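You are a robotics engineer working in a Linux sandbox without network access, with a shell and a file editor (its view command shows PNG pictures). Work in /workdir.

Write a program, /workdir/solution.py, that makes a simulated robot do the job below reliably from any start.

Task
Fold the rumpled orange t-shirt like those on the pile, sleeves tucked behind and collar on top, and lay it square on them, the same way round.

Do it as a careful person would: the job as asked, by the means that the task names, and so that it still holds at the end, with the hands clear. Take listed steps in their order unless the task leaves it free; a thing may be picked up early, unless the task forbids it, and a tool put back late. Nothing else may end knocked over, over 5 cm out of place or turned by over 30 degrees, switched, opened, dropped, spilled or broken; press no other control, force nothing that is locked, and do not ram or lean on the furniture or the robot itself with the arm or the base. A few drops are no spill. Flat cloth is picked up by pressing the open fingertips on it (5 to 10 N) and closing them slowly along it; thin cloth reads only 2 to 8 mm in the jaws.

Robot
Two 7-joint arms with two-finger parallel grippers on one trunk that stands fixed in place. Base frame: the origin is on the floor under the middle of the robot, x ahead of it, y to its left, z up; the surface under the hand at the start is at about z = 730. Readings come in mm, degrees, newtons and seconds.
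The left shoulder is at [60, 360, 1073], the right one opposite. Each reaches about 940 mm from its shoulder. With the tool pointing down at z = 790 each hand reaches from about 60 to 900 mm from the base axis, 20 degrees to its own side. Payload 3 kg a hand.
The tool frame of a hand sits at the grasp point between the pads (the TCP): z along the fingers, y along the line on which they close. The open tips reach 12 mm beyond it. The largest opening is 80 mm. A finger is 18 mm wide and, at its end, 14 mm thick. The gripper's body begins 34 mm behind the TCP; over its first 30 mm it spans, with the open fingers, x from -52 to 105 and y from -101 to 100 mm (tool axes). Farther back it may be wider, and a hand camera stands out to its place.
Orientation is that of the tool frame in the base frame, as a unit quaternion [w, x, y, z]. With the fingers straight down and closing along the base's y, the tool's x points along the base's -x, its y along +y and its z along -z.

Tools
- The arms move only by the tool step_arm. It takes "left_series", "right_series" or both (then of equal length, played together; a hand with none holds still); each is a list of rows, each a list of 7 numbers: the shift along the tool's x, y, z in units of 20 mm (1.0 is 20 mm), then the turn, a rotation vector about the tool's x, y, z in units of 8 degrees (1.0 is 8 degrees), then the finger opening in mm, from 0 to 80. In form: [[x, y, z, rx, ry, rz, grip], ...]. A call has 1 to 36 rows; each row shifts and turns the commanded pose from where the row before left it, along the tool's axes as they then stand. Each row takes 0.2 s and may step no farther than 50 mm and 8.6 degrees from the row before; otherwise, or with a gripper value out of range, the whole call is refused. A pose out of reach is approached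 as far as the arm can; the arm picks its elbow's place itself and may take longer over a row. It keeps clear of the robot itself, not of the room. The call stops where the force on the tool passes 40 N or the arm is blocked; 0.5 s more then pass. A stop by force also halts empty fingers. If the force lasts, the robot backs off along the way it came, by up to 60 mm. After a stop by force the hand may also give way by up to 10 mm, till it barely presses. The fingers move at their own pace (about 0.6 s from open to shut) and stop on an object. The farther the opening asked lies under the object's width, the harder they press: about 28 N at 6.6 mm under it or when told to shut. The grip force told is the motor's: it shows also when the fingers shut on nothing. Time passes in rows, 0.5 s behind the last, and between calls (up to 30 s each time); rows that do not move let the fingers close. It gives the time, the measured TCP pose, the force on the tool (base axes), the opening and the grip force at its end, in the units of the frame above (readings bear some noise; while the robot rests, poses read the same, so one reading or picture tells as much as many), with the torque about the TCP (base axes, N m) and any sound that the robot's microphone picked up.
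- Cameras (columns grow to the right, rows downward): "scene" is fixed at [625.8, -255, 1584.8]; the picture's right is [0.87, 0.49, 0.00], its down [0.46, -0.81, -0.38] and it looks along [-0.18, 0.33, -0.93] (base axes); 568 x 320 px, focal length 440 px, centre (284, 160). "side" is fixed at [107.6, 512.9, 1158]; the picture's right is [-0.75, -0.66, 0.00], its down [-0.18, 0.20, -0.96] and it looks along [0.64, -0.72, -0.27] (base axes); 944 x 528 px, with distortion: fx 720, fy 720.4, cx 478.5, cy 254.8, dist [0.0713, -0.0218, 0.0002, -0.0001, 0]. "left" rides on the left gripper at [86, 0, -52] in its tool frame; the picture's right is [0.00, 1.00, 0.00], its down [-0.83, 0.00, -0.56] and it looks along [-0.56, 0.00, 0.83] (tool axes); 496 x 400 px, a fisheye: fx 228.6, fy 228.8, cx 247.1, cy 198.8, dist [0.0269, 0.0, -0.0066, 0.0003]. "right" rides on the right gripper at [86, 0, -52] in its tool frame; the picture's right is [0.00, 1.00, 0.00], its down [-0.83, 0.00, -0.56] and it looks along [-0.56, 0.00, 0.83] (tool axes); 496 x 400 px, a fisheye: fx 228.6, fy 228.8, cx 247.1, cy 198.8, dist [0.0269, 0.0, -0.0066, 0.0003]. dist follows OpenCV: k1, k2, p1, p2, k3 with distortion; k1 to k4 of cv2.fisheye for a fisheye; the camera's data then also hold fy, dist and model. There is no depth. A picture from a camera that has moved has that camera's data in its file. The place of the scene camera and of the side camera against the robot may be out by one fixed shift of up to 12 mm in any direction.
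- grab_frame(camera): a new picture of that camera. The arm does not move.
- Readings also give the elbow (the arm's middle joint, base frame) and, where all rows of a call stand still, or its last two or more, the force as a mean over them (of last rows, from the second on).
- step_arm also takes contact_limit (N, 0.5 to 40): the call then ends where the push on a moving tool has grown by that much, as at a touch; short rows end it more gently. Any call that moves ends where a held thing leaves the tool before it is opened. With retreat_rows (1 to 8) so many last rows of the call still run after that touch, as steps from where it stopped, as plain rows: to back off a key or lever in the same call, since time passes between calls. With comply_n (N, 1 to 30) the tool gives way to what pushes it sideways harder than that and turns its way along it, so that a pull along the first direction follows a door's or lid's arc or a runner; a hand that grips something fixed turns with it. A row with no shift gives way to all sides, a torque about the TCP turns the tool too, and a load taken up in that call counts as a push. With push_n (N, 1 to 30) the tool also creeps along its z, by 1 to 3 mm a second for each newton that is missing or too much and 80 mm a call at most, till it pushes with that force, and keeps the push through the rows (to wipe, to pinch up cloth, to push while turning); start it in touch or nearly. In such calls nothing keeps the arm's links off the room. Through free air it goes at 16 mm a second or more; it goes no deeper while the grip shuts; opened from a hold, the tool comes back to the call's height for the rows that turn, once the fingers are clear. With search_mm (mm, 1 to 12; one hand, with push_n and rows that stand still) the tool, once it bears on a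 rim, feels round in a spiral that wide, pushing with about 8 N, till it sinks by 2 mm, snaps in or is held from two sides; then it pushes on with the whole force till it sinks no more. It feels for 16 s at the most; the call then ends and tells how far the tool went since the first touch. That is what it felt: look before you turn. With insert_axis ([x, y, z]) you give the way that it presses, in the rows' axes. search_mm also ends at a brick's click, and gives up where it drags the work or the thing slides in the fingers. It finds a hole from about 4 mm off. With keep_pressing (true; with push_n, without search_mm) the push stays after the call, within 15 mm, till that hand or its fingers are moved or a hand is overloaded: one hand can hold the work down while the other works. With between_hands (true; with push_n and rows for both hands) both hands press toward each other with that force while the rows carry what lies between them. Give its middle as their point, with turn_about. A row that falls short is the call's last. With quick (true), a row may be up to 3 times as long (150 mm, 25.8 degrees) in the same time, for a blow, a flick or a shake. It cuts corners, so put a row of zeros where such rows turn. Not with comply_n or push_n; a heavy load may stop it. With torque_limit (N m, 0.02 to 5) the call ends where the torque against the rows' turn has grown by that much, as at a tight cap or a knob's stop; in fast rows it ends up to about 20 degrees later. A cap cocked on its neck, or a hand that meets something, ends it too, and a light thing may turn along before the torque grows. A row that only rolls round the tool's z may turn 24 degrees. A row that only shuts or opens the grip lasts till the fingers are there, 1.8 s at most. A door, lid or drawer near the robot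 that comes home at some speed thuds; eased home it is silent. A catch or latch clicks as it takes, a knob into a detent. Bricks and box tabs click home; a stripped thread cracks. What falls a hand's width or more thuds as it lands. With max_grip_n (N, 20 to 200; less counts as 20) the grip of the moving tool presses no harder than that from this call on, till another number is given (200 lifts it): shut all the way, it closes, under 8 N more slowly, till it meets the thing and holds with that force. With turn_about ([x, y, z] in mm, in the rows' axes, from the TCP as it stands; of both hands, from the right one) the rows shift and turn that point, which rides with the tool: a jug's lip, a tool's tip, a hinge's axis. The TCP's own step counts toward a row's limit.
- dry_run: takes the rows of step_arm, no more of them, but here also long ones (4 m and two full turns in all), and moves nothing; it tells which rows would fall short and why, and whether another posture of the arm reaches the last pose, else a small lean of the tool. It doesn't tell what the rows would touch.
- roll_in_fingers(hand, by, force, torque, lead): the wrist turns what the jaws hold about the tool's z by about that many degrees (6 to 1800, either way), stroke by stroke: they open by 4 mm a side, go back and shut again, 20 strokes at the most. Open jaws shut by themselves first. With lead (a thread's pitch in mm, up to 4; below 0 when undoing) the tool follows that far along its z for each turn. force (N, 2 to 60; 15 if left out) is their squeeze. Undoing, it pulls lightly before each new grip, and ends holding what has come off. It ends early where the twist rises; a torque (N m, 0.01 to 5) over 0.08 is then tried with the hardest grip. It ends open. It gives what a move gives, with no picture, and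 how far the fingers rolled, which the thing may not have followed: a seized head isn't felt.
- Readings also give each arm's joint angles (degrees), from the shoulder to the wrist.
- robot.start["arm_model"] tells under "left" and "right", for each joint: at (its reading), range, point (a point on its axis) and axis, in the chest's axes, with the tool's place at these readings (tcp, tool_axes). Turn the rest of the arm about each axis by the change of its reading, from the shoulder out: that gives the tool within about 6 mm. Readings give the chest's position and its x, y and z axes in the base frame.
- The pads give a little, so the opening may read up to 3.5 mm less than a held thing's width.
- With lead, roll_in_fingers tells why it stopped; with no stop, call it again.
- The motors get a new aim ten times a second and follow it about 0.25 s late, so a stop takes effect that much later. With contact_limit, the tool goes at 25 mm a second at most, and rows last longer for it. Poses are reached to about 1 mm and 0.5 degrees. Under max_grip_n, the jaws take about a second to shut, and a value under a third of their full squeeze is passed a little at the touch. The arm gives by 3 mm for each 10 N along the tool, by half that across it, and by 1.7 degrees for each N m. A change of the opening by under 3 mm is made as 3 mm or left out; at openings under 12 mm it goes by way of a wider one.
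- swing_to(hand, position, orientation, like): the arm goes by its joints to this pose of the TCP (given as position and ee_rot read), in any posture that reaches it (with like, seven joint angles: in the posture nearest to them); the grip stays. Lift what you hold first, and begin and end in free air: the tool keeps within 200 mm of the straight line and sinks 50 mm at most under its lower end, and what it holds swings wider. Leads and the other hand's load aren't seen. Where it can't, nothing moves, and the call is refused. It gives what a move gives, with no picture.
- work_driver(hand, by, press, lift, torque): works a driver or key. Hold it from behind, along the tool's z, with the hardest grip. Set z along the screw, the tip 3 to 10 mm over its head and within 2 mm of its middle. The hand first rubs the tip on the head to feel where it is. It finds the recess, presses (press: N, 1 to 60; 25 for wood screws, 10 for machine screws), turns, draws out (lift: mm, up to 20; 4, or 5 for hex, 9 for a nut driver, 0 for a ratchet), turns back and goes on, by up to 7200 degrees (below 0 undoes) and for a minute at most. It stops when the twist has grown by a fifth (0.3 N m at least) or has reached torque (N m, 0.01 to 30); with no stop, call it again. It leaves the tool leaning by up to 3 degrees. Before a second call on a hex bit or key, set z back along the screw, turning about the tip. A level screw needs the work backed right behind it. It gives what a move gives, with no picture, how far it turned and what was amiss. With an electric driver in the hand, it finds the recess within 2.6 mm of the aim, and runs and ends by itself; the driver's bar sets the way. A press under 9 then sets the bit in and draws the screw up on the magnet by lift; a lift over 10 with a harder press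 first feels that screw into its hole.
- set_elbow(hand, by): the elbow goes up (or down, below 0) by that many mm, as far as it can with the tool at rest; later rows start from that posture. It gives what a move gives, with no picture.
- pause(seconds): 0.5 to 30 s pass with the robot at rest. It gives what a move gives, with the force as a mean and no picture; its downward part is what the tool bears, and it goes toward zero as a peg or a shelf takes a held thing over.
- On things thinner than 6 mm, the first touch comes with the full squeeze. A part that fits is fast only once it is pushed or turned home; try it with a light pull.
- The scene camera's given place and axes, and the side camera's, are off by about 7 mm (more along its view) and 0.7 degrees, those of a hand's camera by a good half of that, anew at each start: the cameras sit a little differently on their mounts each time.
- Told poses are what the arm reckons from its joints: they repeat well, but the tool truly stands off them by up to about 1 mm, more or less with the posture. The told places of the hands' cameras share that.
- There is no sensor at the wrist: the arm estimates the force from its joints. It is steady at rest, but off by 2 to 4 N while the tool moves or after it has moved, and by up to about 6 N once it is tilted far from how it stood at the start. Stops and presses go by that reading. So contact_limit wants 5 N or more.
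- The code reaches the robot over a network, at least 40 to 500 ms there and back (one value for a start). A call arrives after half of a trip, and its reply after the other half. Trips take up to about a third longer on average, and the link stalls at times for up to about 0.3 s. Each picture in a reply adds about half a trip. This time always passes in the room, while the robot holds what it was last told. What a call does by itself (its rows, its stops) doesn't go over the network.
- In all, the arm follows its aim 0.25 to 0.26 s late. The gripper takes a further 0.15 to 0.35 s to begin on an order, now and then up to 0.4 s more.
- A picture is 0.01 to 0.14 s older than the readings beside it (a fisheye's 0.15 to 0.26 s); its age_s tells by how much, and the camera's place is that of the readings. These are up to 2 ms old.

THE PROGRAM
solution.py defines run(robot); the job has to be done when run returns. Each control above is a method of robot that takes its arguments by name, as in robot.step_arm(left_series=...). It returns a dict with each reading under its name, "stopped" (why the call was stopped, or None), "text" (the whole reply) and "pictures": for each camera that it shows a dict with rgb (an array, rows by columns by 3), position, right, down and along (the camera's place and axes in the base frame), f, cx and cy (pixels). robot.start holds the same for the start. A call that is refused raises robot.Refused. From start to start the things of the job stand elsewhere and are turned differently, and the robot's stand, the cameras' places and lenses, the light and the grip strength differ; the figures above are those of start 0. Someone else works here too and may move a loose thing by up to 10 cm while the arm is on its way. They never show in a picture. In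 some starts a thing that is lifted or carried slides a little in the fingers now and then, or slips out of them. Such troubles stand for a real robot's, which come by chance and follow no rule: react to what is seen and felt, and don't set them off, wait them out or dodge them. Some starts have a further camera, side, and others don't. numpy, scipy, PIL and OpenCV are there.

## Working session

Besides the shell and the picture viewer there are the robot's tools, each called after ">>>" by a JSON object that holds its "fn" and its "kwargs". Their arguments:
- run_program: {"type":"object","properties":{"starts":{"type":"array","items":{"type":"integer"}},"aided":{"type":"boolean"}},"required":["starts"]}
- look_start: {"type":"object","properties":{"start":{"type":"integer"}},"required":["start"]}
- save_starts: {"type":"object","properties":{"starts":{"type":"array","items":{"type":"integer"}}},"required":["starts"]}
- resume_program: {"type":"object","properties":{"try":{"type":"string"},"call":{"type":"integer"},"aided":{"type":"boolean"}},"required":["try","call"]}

Start 0 reads:
t: 0.0
left_position: [592.8, 198.4, 1058.6]
left_ee_rot: [0.0, -0.001, 1.0, 0.0]
left_wrist_force: [0.0, 0.0, 0.0]
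left_ft_torque: [0.0, 0.0, 0.0]
left_grip_width: 79.9
left_grasp_force: 0.1
left_joint angles: [11.9, 2.3, 5.0, 117.6, -0.2, 60.1, 17.1]
left_elbow: [151.0, 333.1, 1386.0]
right_position: [508.8, -249.8, 1008.8]
right_ee_rot: [-0.001, 0.001, 1.0, 0.0]
right_wrist_force: [0.0, 0.0, 0.0]
right_ft_torque: [0.0, 0.0, 0.0]
right_grip_width: 79.9
right_grasp_force: 0.1
right_joint angles: [7.6, -10.0, 6.1, 139.8, 1.4, 50.3, 12.8]
right_elbow: [83.8, -348.1, 1398.0]
chest position: [-0.3, 0.0, 1072.7]
chest axes: [[1.0, 0.0, 0.0], [0.0, 1.0, 0.0], [0.0, 0.0, 1.0]]
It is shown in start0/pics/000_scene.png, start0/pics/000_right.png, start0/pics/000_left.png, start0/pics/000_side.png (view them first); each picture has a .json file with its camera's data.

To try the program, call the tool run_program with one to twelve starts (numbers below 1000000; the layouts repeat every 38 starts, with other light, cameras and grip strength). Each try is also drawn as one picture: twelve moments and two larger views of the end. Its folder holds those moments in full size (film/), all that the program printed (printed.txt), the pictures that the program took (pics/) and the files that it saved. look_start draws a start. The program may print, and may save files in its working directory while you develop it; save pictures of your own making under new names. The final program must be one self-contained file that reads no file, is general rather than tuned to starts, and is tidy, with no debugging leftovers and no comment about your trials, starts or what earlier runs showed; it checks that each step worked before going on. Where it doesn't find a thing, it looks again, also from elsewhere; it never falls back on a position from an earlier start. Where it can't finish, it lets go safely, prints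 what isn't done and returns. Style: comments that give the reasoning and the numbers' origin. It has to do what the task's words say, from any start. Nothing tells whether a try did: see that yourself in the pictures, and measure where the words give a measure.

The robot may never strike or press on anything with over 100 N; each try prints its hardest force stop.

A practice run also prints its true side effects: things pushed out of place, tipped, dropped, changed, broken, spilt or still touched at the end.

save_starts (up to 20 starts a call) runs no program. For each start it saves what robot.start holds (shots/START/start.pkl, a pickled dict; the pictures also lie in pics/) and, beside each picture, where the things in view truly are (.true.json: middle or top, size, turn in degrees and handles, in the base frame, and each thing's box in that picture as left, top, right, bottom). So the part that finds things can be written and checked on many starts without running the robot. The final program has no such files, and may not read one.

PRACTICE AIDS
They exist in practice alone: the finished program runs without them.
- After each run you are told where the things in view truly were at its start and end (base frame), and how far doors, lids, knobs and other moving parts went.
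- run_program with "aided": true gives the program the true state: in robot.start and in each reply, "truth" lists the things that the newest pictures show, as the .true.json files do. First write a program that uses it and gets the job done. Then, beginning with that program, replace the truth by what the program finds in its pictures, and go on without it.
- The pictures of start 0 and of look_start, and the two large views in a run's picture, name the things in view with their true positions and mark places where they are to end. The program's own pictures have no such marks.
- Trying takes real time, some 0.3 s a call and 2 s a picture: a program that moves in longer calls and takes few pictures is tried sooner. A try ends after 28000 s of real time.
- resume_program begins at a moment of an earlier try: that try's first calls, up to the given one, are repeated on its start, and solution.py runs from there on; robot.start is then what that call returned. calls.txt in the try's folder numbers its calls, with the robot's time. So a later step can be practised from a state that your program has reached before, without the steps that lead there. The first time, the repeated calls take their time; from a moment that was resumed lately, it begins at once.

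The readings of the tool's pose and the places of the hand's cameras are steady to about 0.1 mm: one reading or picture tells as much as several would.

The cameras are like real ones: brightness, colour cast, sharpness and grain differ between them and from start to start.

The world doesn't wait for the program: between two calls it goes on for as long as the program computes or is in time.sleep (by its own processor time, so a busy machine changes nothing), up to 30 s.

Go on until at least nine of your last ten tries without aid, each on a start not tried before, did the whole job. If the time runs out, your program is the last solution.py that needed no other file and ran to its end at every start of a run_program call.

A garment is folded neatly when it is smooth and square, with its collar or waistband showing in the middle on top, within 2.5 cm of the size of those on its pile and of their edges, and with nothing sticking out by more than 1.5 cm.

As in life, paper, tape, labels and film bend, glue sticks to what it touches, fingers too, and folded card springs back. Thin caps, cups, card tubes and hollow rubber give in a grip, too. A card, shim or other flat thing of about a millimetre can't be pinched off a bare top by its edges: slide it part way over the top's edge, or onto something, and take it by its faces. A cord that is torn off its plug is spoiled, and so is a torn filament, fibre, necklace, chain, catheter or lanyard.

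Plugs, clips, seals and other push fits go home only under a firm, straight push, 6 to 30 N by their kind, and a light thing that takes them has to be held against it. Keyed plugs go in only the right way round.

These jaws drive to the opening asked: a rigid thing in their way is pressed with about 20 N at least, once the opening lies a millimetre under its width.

```bash
cd /workdir; ls -laR . | head -50; for f in start0/pics/*.json; do echo $f; cat $f; echo; done; nproc; free -g; python3 -c "import cv2, numpy, scipy; print(cv2.__version__, numpy.__version__, scipy.__version__)"; pip list 2>/dev/null
```

```text
.:
total 16
drwxr-xr-x  4 agent agent 4096 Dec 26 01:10 .
drwxr-xr-x 22 root  root  4096 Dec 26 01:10 ..
drwxr-xr-x  2 agent agent 4096 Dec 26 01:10 pics
drwxr-xr-x  3 agent agent 4096 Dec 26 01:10 start0

./pics:
total 8
drwxr-xr-x 2 agent agent 4096 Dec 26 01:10 .
drwxr-xr-x 4 agent agent 4096 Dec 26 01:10 ..

./start0:
total 12
drwxr-xr-x 3 agent agent 4096 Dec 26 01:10 .
drwxr-xr-x 4 agent agent 4096 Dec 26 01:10 ..
drwxr-xr-x 2 agent agent 4096 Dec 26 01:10 pics

./start0/pics:
total 1404
drwxr-xr-x 2 agent agent   4096 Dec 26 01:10 .
drwxr-xr-x 3 agent agent   4096 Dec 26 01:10 ..
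-rw-r--r-- 1 agent agent    264 Jan  1  1970 000_left.json
-rw-r--r-- 1 agent agent 261313 Jan  1  1970 000_left.png
-rw-r--r-- 1 agent agent    267 Jan  1  1970 000_right.json
-rw-r--r-- 1 agent agent 257805 Jan  1  1970 000_right.png
-rw-r--r-- 1 agent agent    196 Jan  1  1970 000_scene.json
-rw-r--r-- 1 agent agent 312204 Jan  1  1970 000_scene.png
-rw-r--r-- 1 agent agent    275 Jan  1  1970 000_side.json
-rw-r--r-- 1 agent agent 573810 Jan  1  1970 000_side.png
start0/pics/000_left.json
{"position": [507.3, 199.1, 1110.3], "right": [-0.0019, 1.0, 0.0011], "down": [0.8277, 0.001, 0.5611], "along": [0.5611, 0.002, -0.8277], "f": 228.6, "cx": 247.1, "cy": 198.8, "fy": 228.8, "dist": [0.0269, 0.0, -0.0066, 0.0003], "model": "fisheye", "age_s": 0.205}
start0/pics/000_right.json
{"position": [421.2, -250.1, 1060.9], "right": [0.0006, 1.0, 0.0012], "down": [0.8286, -0.0012, 0.5599], "along": [0.5599, 0.0007, -0.8286], "f": 228.6, "cx": 247.1, "cy": 198.8, "fy": 228.8, "dist": [0.0269, 0.0, -0.0066, 0.0003], "model": "fisheye", "age_s": 0.201}
start0/pics/000_scene.json
{"position": [625.8, -255.0, 1584.8], "right": [0.8709, 0.4915, 0.0], "down": [0.4553, -0.8069, -0.3763], "along": [-0.1849, 0.3277, -0.9265], "f": 439.6, "cx": 284.0, "cy": 160.0, "age_s": 0.029}
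start0/pics/000_side.json
{"position": [107.6, 512.9, 1158.0], "right": [-0.7515, -0.6597, 0.0], "down": [-0.1783, 0.2031, -0.9628], "along": [0.6352, -0.7235, -0.2703], "f": 720.0, "cx": 478.5, "cy": 254.8, "fy": 720.4, "dist": [0.0713, -0.0218, 0.0002, -0.0001, 0], "model": "radial", "age_s": 0.03}
2
               total        used        free      shared  buff/cache   available
Mem:               3           0           3           0           0           3
Swap:              0           0           0
4.12.0 2.3.5 1.16.1
```

View /workdir/start0/pics/000_scene.png

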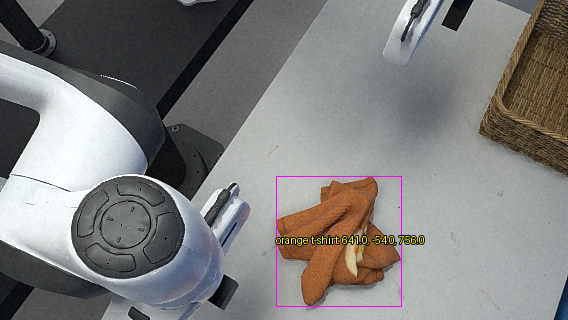

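View /workdir/start0/pics/000_right.png

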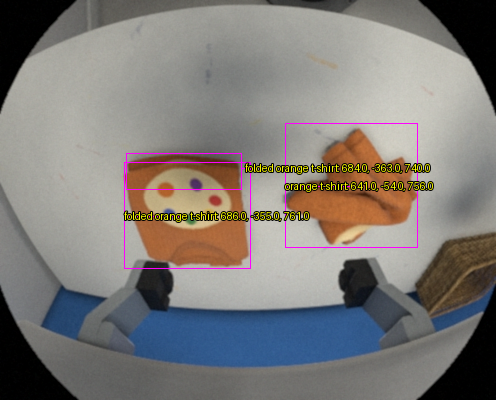

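View /workdir/start0/pics/000_left.png

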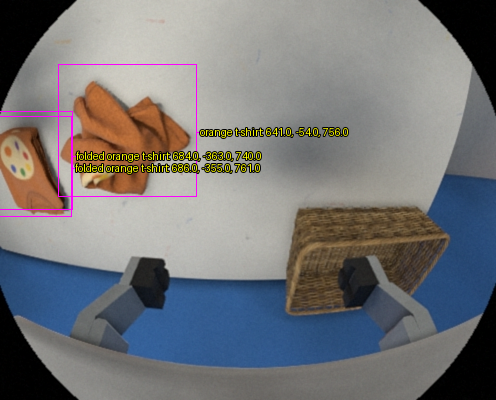

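View /workdir/start0/pics/000_side.png

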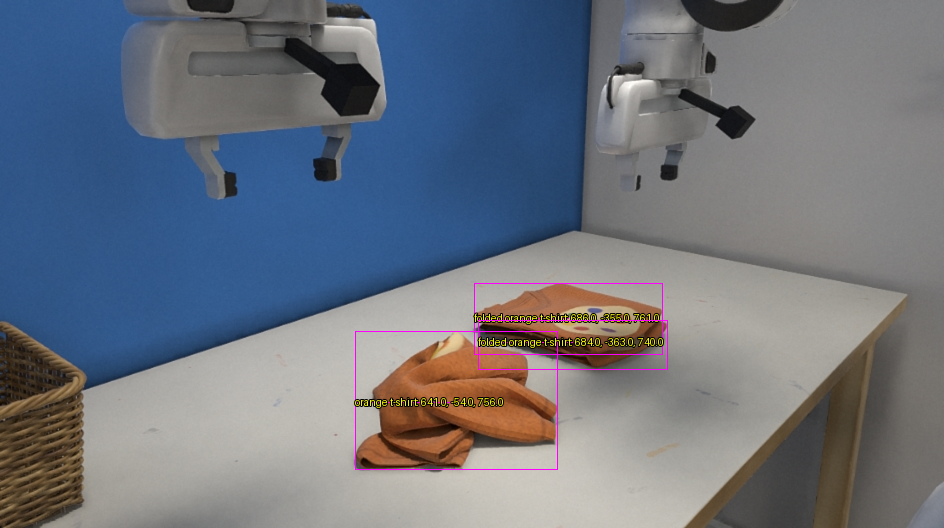

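>>> {"fn": "save_starts", "kwargs": {"starts": [0,1,2,3,4,5,6,7,8,9,10,11,12,13,14,15,16,17,18,19]}}

```text
shots/0: start.pkl, pics/000_scene.true.json, pics/000_right.true.json, pics/000_left.true.json, pics/000_side.true.json
shots/1: start.pkl, pics/000_scene.true.json, pics/000_right.true.json, pics/000_left.true.json, pics/000_side.true.json
shots/2: start.pkl, pics/000_scene.true.json, pics/000_right.true.json, pics/000_left.true.json, pics/000_side.true.json
shots/3: start.pkl, pics/000_scene.true.json, pics/000_right.true.json, pics/000_left.true.json, pics/000_side.true.json
shots/4: start.pkl, pics/000_scene.true.json, pics/000_right.true.json, pics/000_left.true.json, pics/000_side.true.json
shots/5: start.pkl, pics/000_scene.true.json, pics/000_right.true.json, pics/000_left.true.json, pics/000_side.true.json
shots/6: start.pkl, pics/000_scene.true.json, pics/000_right.true.json, pics/000_left.true.json, pics/000_side.true.json
shots/7: start.pkl, pics/000_scene.true.json, pics/000_right.true.json, pics/000_left.true.json, pics/000_side.true.json
shots/8: start.pkl, pics/000_scene.true.json, pics/000_right.true.json, pics/000_left.true.json, pics/000_side.true.json
shots/9: start.pkl, pics/000_scene.true.json, pics/000_right.true.json, pics/000_left.true.json, pics/000_side.true.json
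shots/10: start.pkl, pics/000_scene.true.json, pics/000_right.true.json, pics/000_left.true.json, pics/000_side.true.json
shots/11: start.pkl, pics/000_scene.true.json, pics/000_right.true.json, pics/000_left.true.json, pics/000_side.true.json
shots/12: start.pkl, pics/000_scene.true.json, pics/000_right.true.json, pics/000_left.true.json, pics/000_side.true.json
shots/13: start.pkl, pics/000_scene.true.json, pics/000_right.true.json, pics/000_left.true.json, pics/000_side.true.json
shots/14: start.pkl, pics/000_scene.true.json, pics/000_right.true.json, pics/000_left.true.json, pics/000_side.true.json
shots/15: start.pkl, pics/000_scene.true.json, pics/000_right.true.json, pics/000_left.true.json, pics/000_side.true.json
shots/16: start.pkl, pics/000_scene.true.json, pics/000_right.true.json, pics/000_left.true.json, pics/000_side.true.json
shots/17: start.pkl, pics/000_scene.true.json, pics/000_right.true.json, pics/000_left.true.json, pics/000_side.true.json
shots/18: start.pkl, pics/000_scene.true.json, pics/000_right.true.json, pics/000_left.true.json, pics/000_side.true.json
shots/19: start.pkl, pics/000_scene.true.json, pics/000_right.true.json, pics/000_left.true.json, pics/000_side.true.json
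```

>>> {"fn": "look_start", "kwargs": {"start": 1}}

```text
t: 0.0
left_position: [514.4, 235.2, 1042.1]
left_ee_rot: [0.0, 0.0, 1.0, 0.0]
left_wrist_force: [0.0, 0.0, 0.0]
left_ft_torque: [0.0, 0.0, 0.0]
left_grip_width: 80.0
left_grasp_force: 0.0
left_joint angles: [9.1, -11.2, 6.0, 135.6, 1.4, 55.5, 14.2]
left_elbow: [78.1, 348.0, 1399.0]
right_position: [566.3, -249.6, 1079.4]
right_ee_rot: [0.0, -0.001, 1.0, -0.001]
right_wrist_force: [0.0, 0.0, 0.0]
right_ft_torque: [0.0, 0.0, 0.0]
right_grip_width: 80.0
right_grasp_force: 0.1
right_joint angles: [6.1, -5.3, 6.0, 123.5, 0.6, 61.8, 11.8]
right_elbow: [110.9, -346.0, 1395.0]
chest position: [-0.0, 0.0, 1073.0]
chest axes: [[1.0, -0.0002, 0.0], [0.0002, 1.0, 0.0], [0.0, 0.0, 1.0]]
pictures: runs/002_start1/pics/000_scene.png, runs/002_start1/pics/000_right.png, runs/002_start1/pics/000_left.png, runs/002_start1/pics/000_side.png
```

>>> {"fn": "save_starts", "kwargs": {"starts": [20,21,22,23,24,25,26,27,28,29,30,31,32,33,34,35,36,37]}}

```text
shots/20: start.pkl, pics/000_scene.true.json, pics/000_right.true.json, pics/000_left.true.json, pics/000_side.true.json
shots/21: start.pkl, pics/000_scene.true.json, pics/000_right.true.json, pics/000_left.true.json, pics/000_side.true.json
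shots/22: start.pkl, pics/000_scene.true.json, pics/000_right.true.json, pics/000_left.true.json, pics/000_side.true.json
shots/23: start.pkl, pics/000_scene.true.json, pics/000_right.true.json, pics/000_left.true.json, pics/000_side.true.json
shots/24: start.pkl, pics/000_scene.true.json, pics/000_right.true.json, pics/000_left.true.json, pics/000_side.true.json
shots/25: start.pkl, pics/000_scene.true.json, pics/000_right.true.json, pics/000_left.true.json, pics/000_side.true.json
shots/26: start.pkl, pics/000_scene.true.json, pics/000_right.true.json, pics/000_left.true.json, pics/000_side.true.json
shots/27: start.pkl, pics/000_scene.true.json, pics/000_right.true.json, pics/000_left.true.json, pics/000_side.true.json
shots/28: start.pkl, pics/000_scene.true.json, pics/000_right.true.json, pics/000_left.true.json, pics/000_side.true.json
shots/29: start.pkl, pics/000_scene.true.json, pics/000_right.true.json, pics/000_left.true.json, pics/000_side.true.json
shots/30: start.pkl, pics/000_scene.true.json, pics/000_right.true.json, pics/000_left.true.json, pics/000_side.true.json
shots/31: start.pkl, pics/000_scene.true.json, pics/000_right.true.json, pics/000_left.true.json, pics/000_side.true.json
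shots/32: start.pkl, pics/000_scene.true.json, pics/000_right.true.json, pics/000_left.true.json, pics/000_side.true.json
shots/33: start.pkl, pics/000_scene.true.json, pics/000_right.true.json, pics/000_left.true.json, pics/000_side.true.json
shots/34: start.pkl, pics/000_scene.true.json, pics/000_right.true.json, pics/000_left.true.json, pics/000_side.true.json
shots/35: start.pkl, pics/000_scene.true.json, pics/000_right.true.json, pics/000_left.true.json, pics/000_side.true.json
shots/36: start.pkl, pics/000_scene.true.json, pics/000_right.true.json, pics/000_left.true.json, pics/000_side.true.json
shots/37: start.pkl, pics/000_scene.true.json, pics/000_right.true.json, pics/000_left.true.json, pics/000_side.true.json
```

```bash
cd /workdir; ls shots/0 shots/0/pics; cat shots/0/pics/*.true.json; python3 -c "
import pickle
d=pickle.load(open('shots/0/start.pkl','rb'))
for k,v in d.items():
    if k=='pictures':
        for c,p in v.items(): print(c,{a:(b if a!='rgb' else b.shape) for a,b in p.items()})
    else: print(k,repr(v))
"; which gcc g++ cc clang; python3 --version; python3 -c "help('modules')" 2>/dev/null | head -120
```

```text
shots/0:
pics
start.pkl

shots/0/pics:
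000_left.json
000_left.png
000_left.true.json
000_right.json
000_right.png
000_right.true.json
000_scene.json
000_scene.png
000_scene.true.json
000_side.json
000_side.png
000_side.true.json
{"time_s": 0.0, "things": [{"name": "orange t-shirt", "centre": [641.0, -54.0, 756.0], "corners": [[758.0, -28.0, 733.0], [639.0, 95.0, 738.0], [515.0, -78.0, 735.0], [638.0, -188.0, 760.0]], "top_z": 810.0, "own_corners": [[585.0, -73.0, 736.0], [614.0, -28.0, 732.0], [649.0, -88.0, 731.0], [650.0, 91.0, 737.0]], "lies_open": 0.2, "neck": [684.0, -19.0, 732.0], "box": [58, 64, 196, 196]}, {"name": "folded orange t-shirt", "centre": [686.0, -355.0, 761.0], "size": [215.0, 244.0, 21.0], "yaw": -89.0, "tilt": 0, "foot_top_z": [751.0, 771.0], "box": [-11, 116, 71, 216]}, {"name": "folded orange t-shirt", "centre": [684.0, -363.0, 740.0], "size": [215.0, 244.0, 21.0], "yaw": -92.0, "tilt": 0, "foot_top_z": [728.0, 752.0], "box": [-8, 111, 72, 209]}]}{"time_s": 0.0, "things": [{"name": "orange t-shirt", "centre": [641.0, -54.0, 756.0], "corners": [[758.0, -28.0, 733.0], [639.0, 95.0, 738.0], [515.0, -78.0, 735.0], [638.0, -188.0, 760.0]], "top_z": 810.0, "own_corners": [[585.0, -73.0, 736.0], [614.0, -28.0, 732.0], [649.0, -88.0, 731.0], [650.0, 91.0, 737.0]], "lies_open": 0.2, "neck": [684.0, -19.0, 732.0], "box": [285, 123, 417, 247]}, {"name": "folded orange t-shirt", "centre": [686.0, -355.0, 761.0], "size": [215.0, 244.0, 21.0], "yaw": -89.0, "tilt": 0, "foot_top_z": [751.0, 771.0], "box": [124, 162, 250, 268]}, {"name": "folded orange t-shirt", "centre": [684.0, -363.0, 740.0], "size": [215.0, 244.0, 21.0], "yaw": -92.0, "tilt": 0, "foot_top_z": [728.0, 752.0], "box": [126, 153, 241, 189]}]}{"time_s": 0.0, "things": [{"name": "orange t-shirt", "centre": [641.0, -54.0, 756.0], "corners":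 [[758.0, -28.0, 733.0], [639.0, 95.0, 738.0], [515.0, -78.0, 735.0], [638.0, -188.0, 760.0]], "top_z": 810.0, "own_corners": [[585.0, -73.0, 736.0], [614.0, -28.0, 732.0], [649.0, -88.0, 731.0], [650.0, 91.0, 737.0]], "lies_open": 0.2, "neck": [684.0, -19.0, 732.0], "box": [276, 176, 401, 306]}, {"name": "folded orange t-shirt", "centre": [686.0, -355.0, 761.0], "size": [215.0, 244.0, 21.0], "yaw": -89.0, "tilt": 0, "foot_top_z": [751.0, 771.0]}, {"name": "folded orange t-shirt", "centre": [684.0, -363.0, 740.0], "size": [215.0, 244.0, 21.0], "yaw": -92.0, "tilt": 0, "foot_top_z": [728.0, 752.0]}]}{"time_s": 0.0, "things": [{"name": "orange t-shirt", "centre": [641.0, -54.0, 756.0], "corners": [[758.0, -28.0, 733.0], [639.0, 95.0, 738.0], [515.0, -78.0, 735.0], [638.0, -188.0, 760.0]], "top_z": 810.0, "own_corners": [[585.0, -73.0, 736.0], [614.0, -28.0, 732.0], [649.0, -88.0, 731.0], [650.0, 91.0, 737.0]], "lies_open": 0.2, "neck": [684.0, -19.0, 732.0], "box": [355, 331, 557, 469]}, {"name": "folded orange t-shirt", "centre": [686.0, -355.0, 761.0], "size": [215.0, 244.0, 21.0], "yaw": -89.0, "tilt": 0, "foot_top_z": [751.0, 771.0], "box": [474, 283, 662, 354]}, {"name": "folded orange t-shirt", "centre": [684.0, -363.0, 740.0], "size": [215.0, 244.0, 21.0], "yaw": -92.0, "tilt": 0, "foot_top_z": [728.0, 752.0], "box": [478, 320, 667, 369]}]}stopped None
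text 't: 0.0\nleft_position: [592.8, 198.4, 1058.6]\nleft_ee_rot: [0.0, -0.001, 1.0, 0.0]\nleft_wrist_force: [0.0, 0.0, 0.0]\nleft_ft_torque: [0.0, 0.0, 0.0]\nleft_grip_width: 79.9\nleft_grasp_force: 0.1\nleft_joint angles: [11.9, 2.3, 5.0, 117.6, -0.2, 60.1, 17.1]\nleft_elbow: [151.0, 333.1, 1386.0]\nright_position: [508.8, -249.8, 1008.8]\nright_ee_rot: [-0.001, 0.001, 1.0, 0.0]\nright_wrist_force: [0.0, 0.0, 0.0]\nright_ft_torque: [0.0, 0.0, 0.0]\nright_grip_width: 79.9\nright_grasp_force: 0.1\nright_joint angles: [7.6, -10.0, 6.1, 139.8, 1.4, 50.3, 12.8]\nright_elbow: [83.8, -348.1, 1398.0]\nchest position: [-0.3, 0.0, 1072.7]\nchest axes: [[1.0, 0.0, 0.0], [0.0, 1.0, 0.0], [0.0, 0.0, 1.0]]'
t 0.0
left_position [592.8, 198.4, 1058.6]
left_ee_rot [0.0, -0.001, 1.0, 0.0]
left_wrist_force [0.0, 0.0, 0.0]
left_ft_torque [0.0, 0.0, 0.0]
left_grip_width 79.9
left_grasp_force 0.1
left_joint angles [11.9, 2.3, 5.0, 117.6, -0.2, 60.1, 17.1]
left_elbow [151.0, 333.1, 1386.0]
right_position [508.8, -249.8, 1008.8]
right_ee_rot [-0.001, 0.001, 1.0, 0.0]
right_wrist_force [0.0, 0.0, 0.0]
right_ft_torque [0.0, 0.0, 0.0]
right_grip_width 79.9
right_grasp_force 0.1
right_joint angles [7.6, -10.0, 6.1, 139.8, 1.4, 50.3, 12.8]
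right_elbow [83.8, -348.1, 1398.0]
chest position [-0.3, 0.0, 1072.7]
chest axes [[1.0, 0.0, 0.0], [0.0, 1.0, 0.0], [0.0, 0.0, 1.0]]
scene {'position': array([ 625.8, -255. , 1584.8]), 'right': array([0.8709, 0.4915, 0.    ]), 'down': array([ 0.4553, -0.8069, -0.3763]), 'along': array([-0.1849,  0.3277, -0.9265]), 'f': 439.6, 'cx': 284.0, 'cy': 160.0, 'age_s': 0.029, 'rgb': (320, 568, 3)}
right {'position': array([ 421.2, -250.1, 1060.9]), 'right': array([6.0e-04, 1.0e+00, 1.2e-03]), 'down': array([ 0.8286, -0.0012,  0.5599]), 'along': array([ 5.599e-01,  7.000e-04, -8.286e-01]), 'f': 228.6, 'cx': 247.1, 'cy': 198.8, 'fy': 228.8, 'dist': array([ 0.0269,  0.    , -0.0066,  0.0003]), 'model': 'fisheye', 'age_s': 0.201, 'rgb': (400, 496, 3)}
left {'position': array([ 507.3,  199.1, 1110.3]), 'right': array([-0.0019,  1.    ,  0.0011]), 'down': array([0.8277, 0.001 , 0.5611]), 'along': array([ 0.5611,  0.002 , -0.8277]), 'f': 228.6, 'cx': 247.1, 'cy': 198.8, 'fy': 228.8, 'dist': array([ 0.0269,  0.    , -0.0066,  0.0003]), 'model': 'fisheye', 'age_s': 0.205, 'rgb': (400, 496, 3)}
side {'position': array([ 107.6,  512.9, 1158. ]), 'right': array([-0.7515, -0.6597,  0.    ]), 'down': array([-0.1783,  0.2031, -0.9628]), 'along': array([ 0.6352, -0.7235, -0.2703]), 'f': 720.0, 'cx': 478.5, 'cy': 254.8, 'fy': 720.4, 'dist': array([ 0.0713, -0.0218,  0.0002, -0.0001,  0.    ]), 'model': 'radial', 'age_s': 0.03, 'rgb': (528, 944, 3)}
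arm_model {'left': {'at': [11.86, 2.26, 5.05, 117.65, -0.23, 60.11, 17.09], 'range': [[-164.0, 164.0], [-99.0, 99.0], [-164.0, 164.0], [6.0, 174.0], [-164.0, 164.0], [-33.0, 179.0], [-209.0, 119.0]], 'point': [[60.0, 360.0, 0.0], [60.0, 360.0, 0.0], [72.2, 357.4, 315.8], [151.1, 333.4, 312.5], [508.8, 224.3, 192.6], [508.8, 224.3, 192.6], [592.9, 198.5, 85.6]], 'axis': [[0.0, 0.0, -1.0], [0.2056, 0.9786, 0.0], [-0.0387, 0.0081, -0.9992], [0.2908, 0.9568, -0.0035], [-0.8289, 0.2538, 0.4985], [0.2928, 0.9562, 0.0], [0.0002, -0.0001, 1.0]], 'slides': [False, False, False, False, False, False, False], 'tcp': [592.9, 198.5, -14.4], 'tool_axes': [[-1.0, -0.0011, 0.0002], [-0.0011, 1.0, 0.0001], [-0.0002, 0.0001, -1.0]]}, 'right': {'at': [7.57, -10.02, 6.14, 139.77, 1.4, 50.29, 12.8], 'range': [[-164.0, 164.0], [-99.0, 99.0], [-164.0, 164.0], [6.0, 174.0], [-164.0, 164.0], [-33.0, 179.0], [-209.0, 119.0]], 'point': [[60.0, -360.0, 0.0], [60.0, -360.0, 0.0], [5.5, -367.2, 311.2], [84.4, -347.9, 325.5], [423.2, -269.2, 143.0], [423.2, -269.2, 143.0], [508.9, -249.9, 35.9]], 'axis': [[0.0, 0.0, 1.0], [-0.1318, 0.9913, 0.0], [-0.1725, -0.0229, 0.9847], [-0.2355, 0.9717, -0.0186], [0.7494, 0.1693, -0.6401], [-0.2203, 0.9754, 0.0002], [-0.0015, -0.0002, -1.0]], 'slides': [False, False, False, False, False, False, False], 'tcp': [508.8, -249.9, -64.1], 'tool_axes': [[-1.0, 0.0013, 0.0015], [0.0013, 1.0, -0.0002], [-0.0015, -0.0002, -1.0]]}}
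Python 3.13.15

Please wait a moment while I gather a list of all available modules...

OpenGL              _stat               fcntl               readline
PIL                 _statistics         filecmp             reprlib
__future__          _string             fileinput           resource
__hello__           _strptime           fnmatch             rlcompleter
__phello__          _struct             fractions           robot_link
_abc                _suggestions        fsspec              runpy
_aix_support        _symtable           ftplib              sched
_android_support    _sysconfig          functools           scipy
_apple_support      _sysconfigdata__linux_x86_64-linux-gnu gc                  secrets
_ast                _testbuffer         genericpath         select
_asyncio            _testcapi           getopt              selectors
_bisect             _testclinic         getpass             shelve
_blake2             _testclinic_limited gettext             shlex
_bz2                _testexternalinspection glfw                shutil
_codecs             _testimportmultiple glob                signal
_codecs_cn          _testinternalcapi   graphlib            site
_codecs_hk          _testlimitedcapi    grp                 smtplib
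_codecs_iso2022     _testmultiphase     gzip                socket
_codecs_jp          _testsinglephase    hashlib             socketserver
_codecs_kr          _thread             heapq               sqlite3
_codecs_tw          _threading_local    hmac                sre_compile
_collections        _tokenize           html                sre_constants
_collections_abc    _tracemalloc        http                sre_parse
_colorize           _typing             idlelib             ssl
_compat_pickle      _uuid               imaplib             stat
_compression        _warnings           importlib           statistics
_contextvars        _weakref            importlib_resources string
_csv                _weakrefset         inspect             stringprep
_ctypes             _xxtestfuzz         io                  struct
_ctypes_test        _zoneinfo           ipaddress           subprocess
_curses             abc                 itertools           symtable
_curses_panel       absl                json                sys
_datetime           antigravity         keyword             sysconfig
_dbm                argparse            linecache           syslog
_decimal            array               locale              tabnanny
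_elementtree        ast                 logging             tarfile
_functools          asyncio             lzma                tempfile
_gdbm               atexit              mailbox             termios
_hashlib            base64              marshal             test
_heapq              bdb                 math                textwrap
_imp                binascii            mimetypes           this
_interpchannels     bisect              mmap                threading
_interpqueues       builtins            modulefinder        time
_interpreters       bz2                 mujoco              timeit
_io                 cProfile            multiprocessing     tkinter
_ios_support        calendar            netrc               token
_json               cmath               ntpath              tokenize
_locale             cmd                 nturl2path          tomllib
_lsprof             code                numbers             trace
_lzma               codecs              numpy               traceback
_markupbase         codeop              opcode              tracemalloc
_md5                collections         operator            tty
_multibytecodec     colorsys            optparse            turtle
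_multiprocessing    compileall          os                  turtledemo
_opcode             concurrent          pathlib             types
_opcode_metadata    configparser        pdb                 typing
_operator           contextlib          pickle              typing_extensions
_osx_support        contextvars         pickletools         unicodedata
_pickle             copy                pkgutil             unittest
_posixshmem         copyreg             platform            urllib
_posixsubprocess    csv                 plistlib            uuid
_py_abc             ctypes              poplib              venv
_pydatetime         curses              posix               warnings
_pydecimal          cv2                 posixpath           wave
_pyio               dataclasses         pprint              weakref
_pylong             datetime            profile             webbrowser
_pyrepl             dbm                 pstats              wsgiref
_queue              decimal             pty                 xml
_random             difflib             pwd                 xmlrpc
_sha1               dis                 py_compile          xxlimited
_sha2               doctest             pyclbr              xxlimited_35
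_sha3               email               pydoc               xxsubtype
_signal             encodings           pydoc_data          zipapp
_sitebuiltins       ensurepip           pyexpat             zipfile
_socket             enum                queue               zipimport
_sqlite3            errno               quopri              zipp
_sre                etils               random              zlib
_ssl                faulthandler        re                  zoneinfo

Enter any module name to get more help.  Or, type "modules spam" to search
for modules whose name or summary contain the string "spam".
which: no gcc in (/usr/local/sbin:/usr/local/bin:/usr/sbin:/usr/bin:/sbin:/bin)
which: no g++ in (/usr/local/sbin:/usr/local/bin:/usr/sbin:/usr/bin:/sbin:/bin)
which: no cc in (/usr/local/sbin:/usr/local/bin:/usr/sbin:/usr/bin:/sbin:/bin)
which: no clang in (/usr/local/sbin:/usr/local/bin:/usr/sbin:/usr/bin:/sbin:/bin)
```

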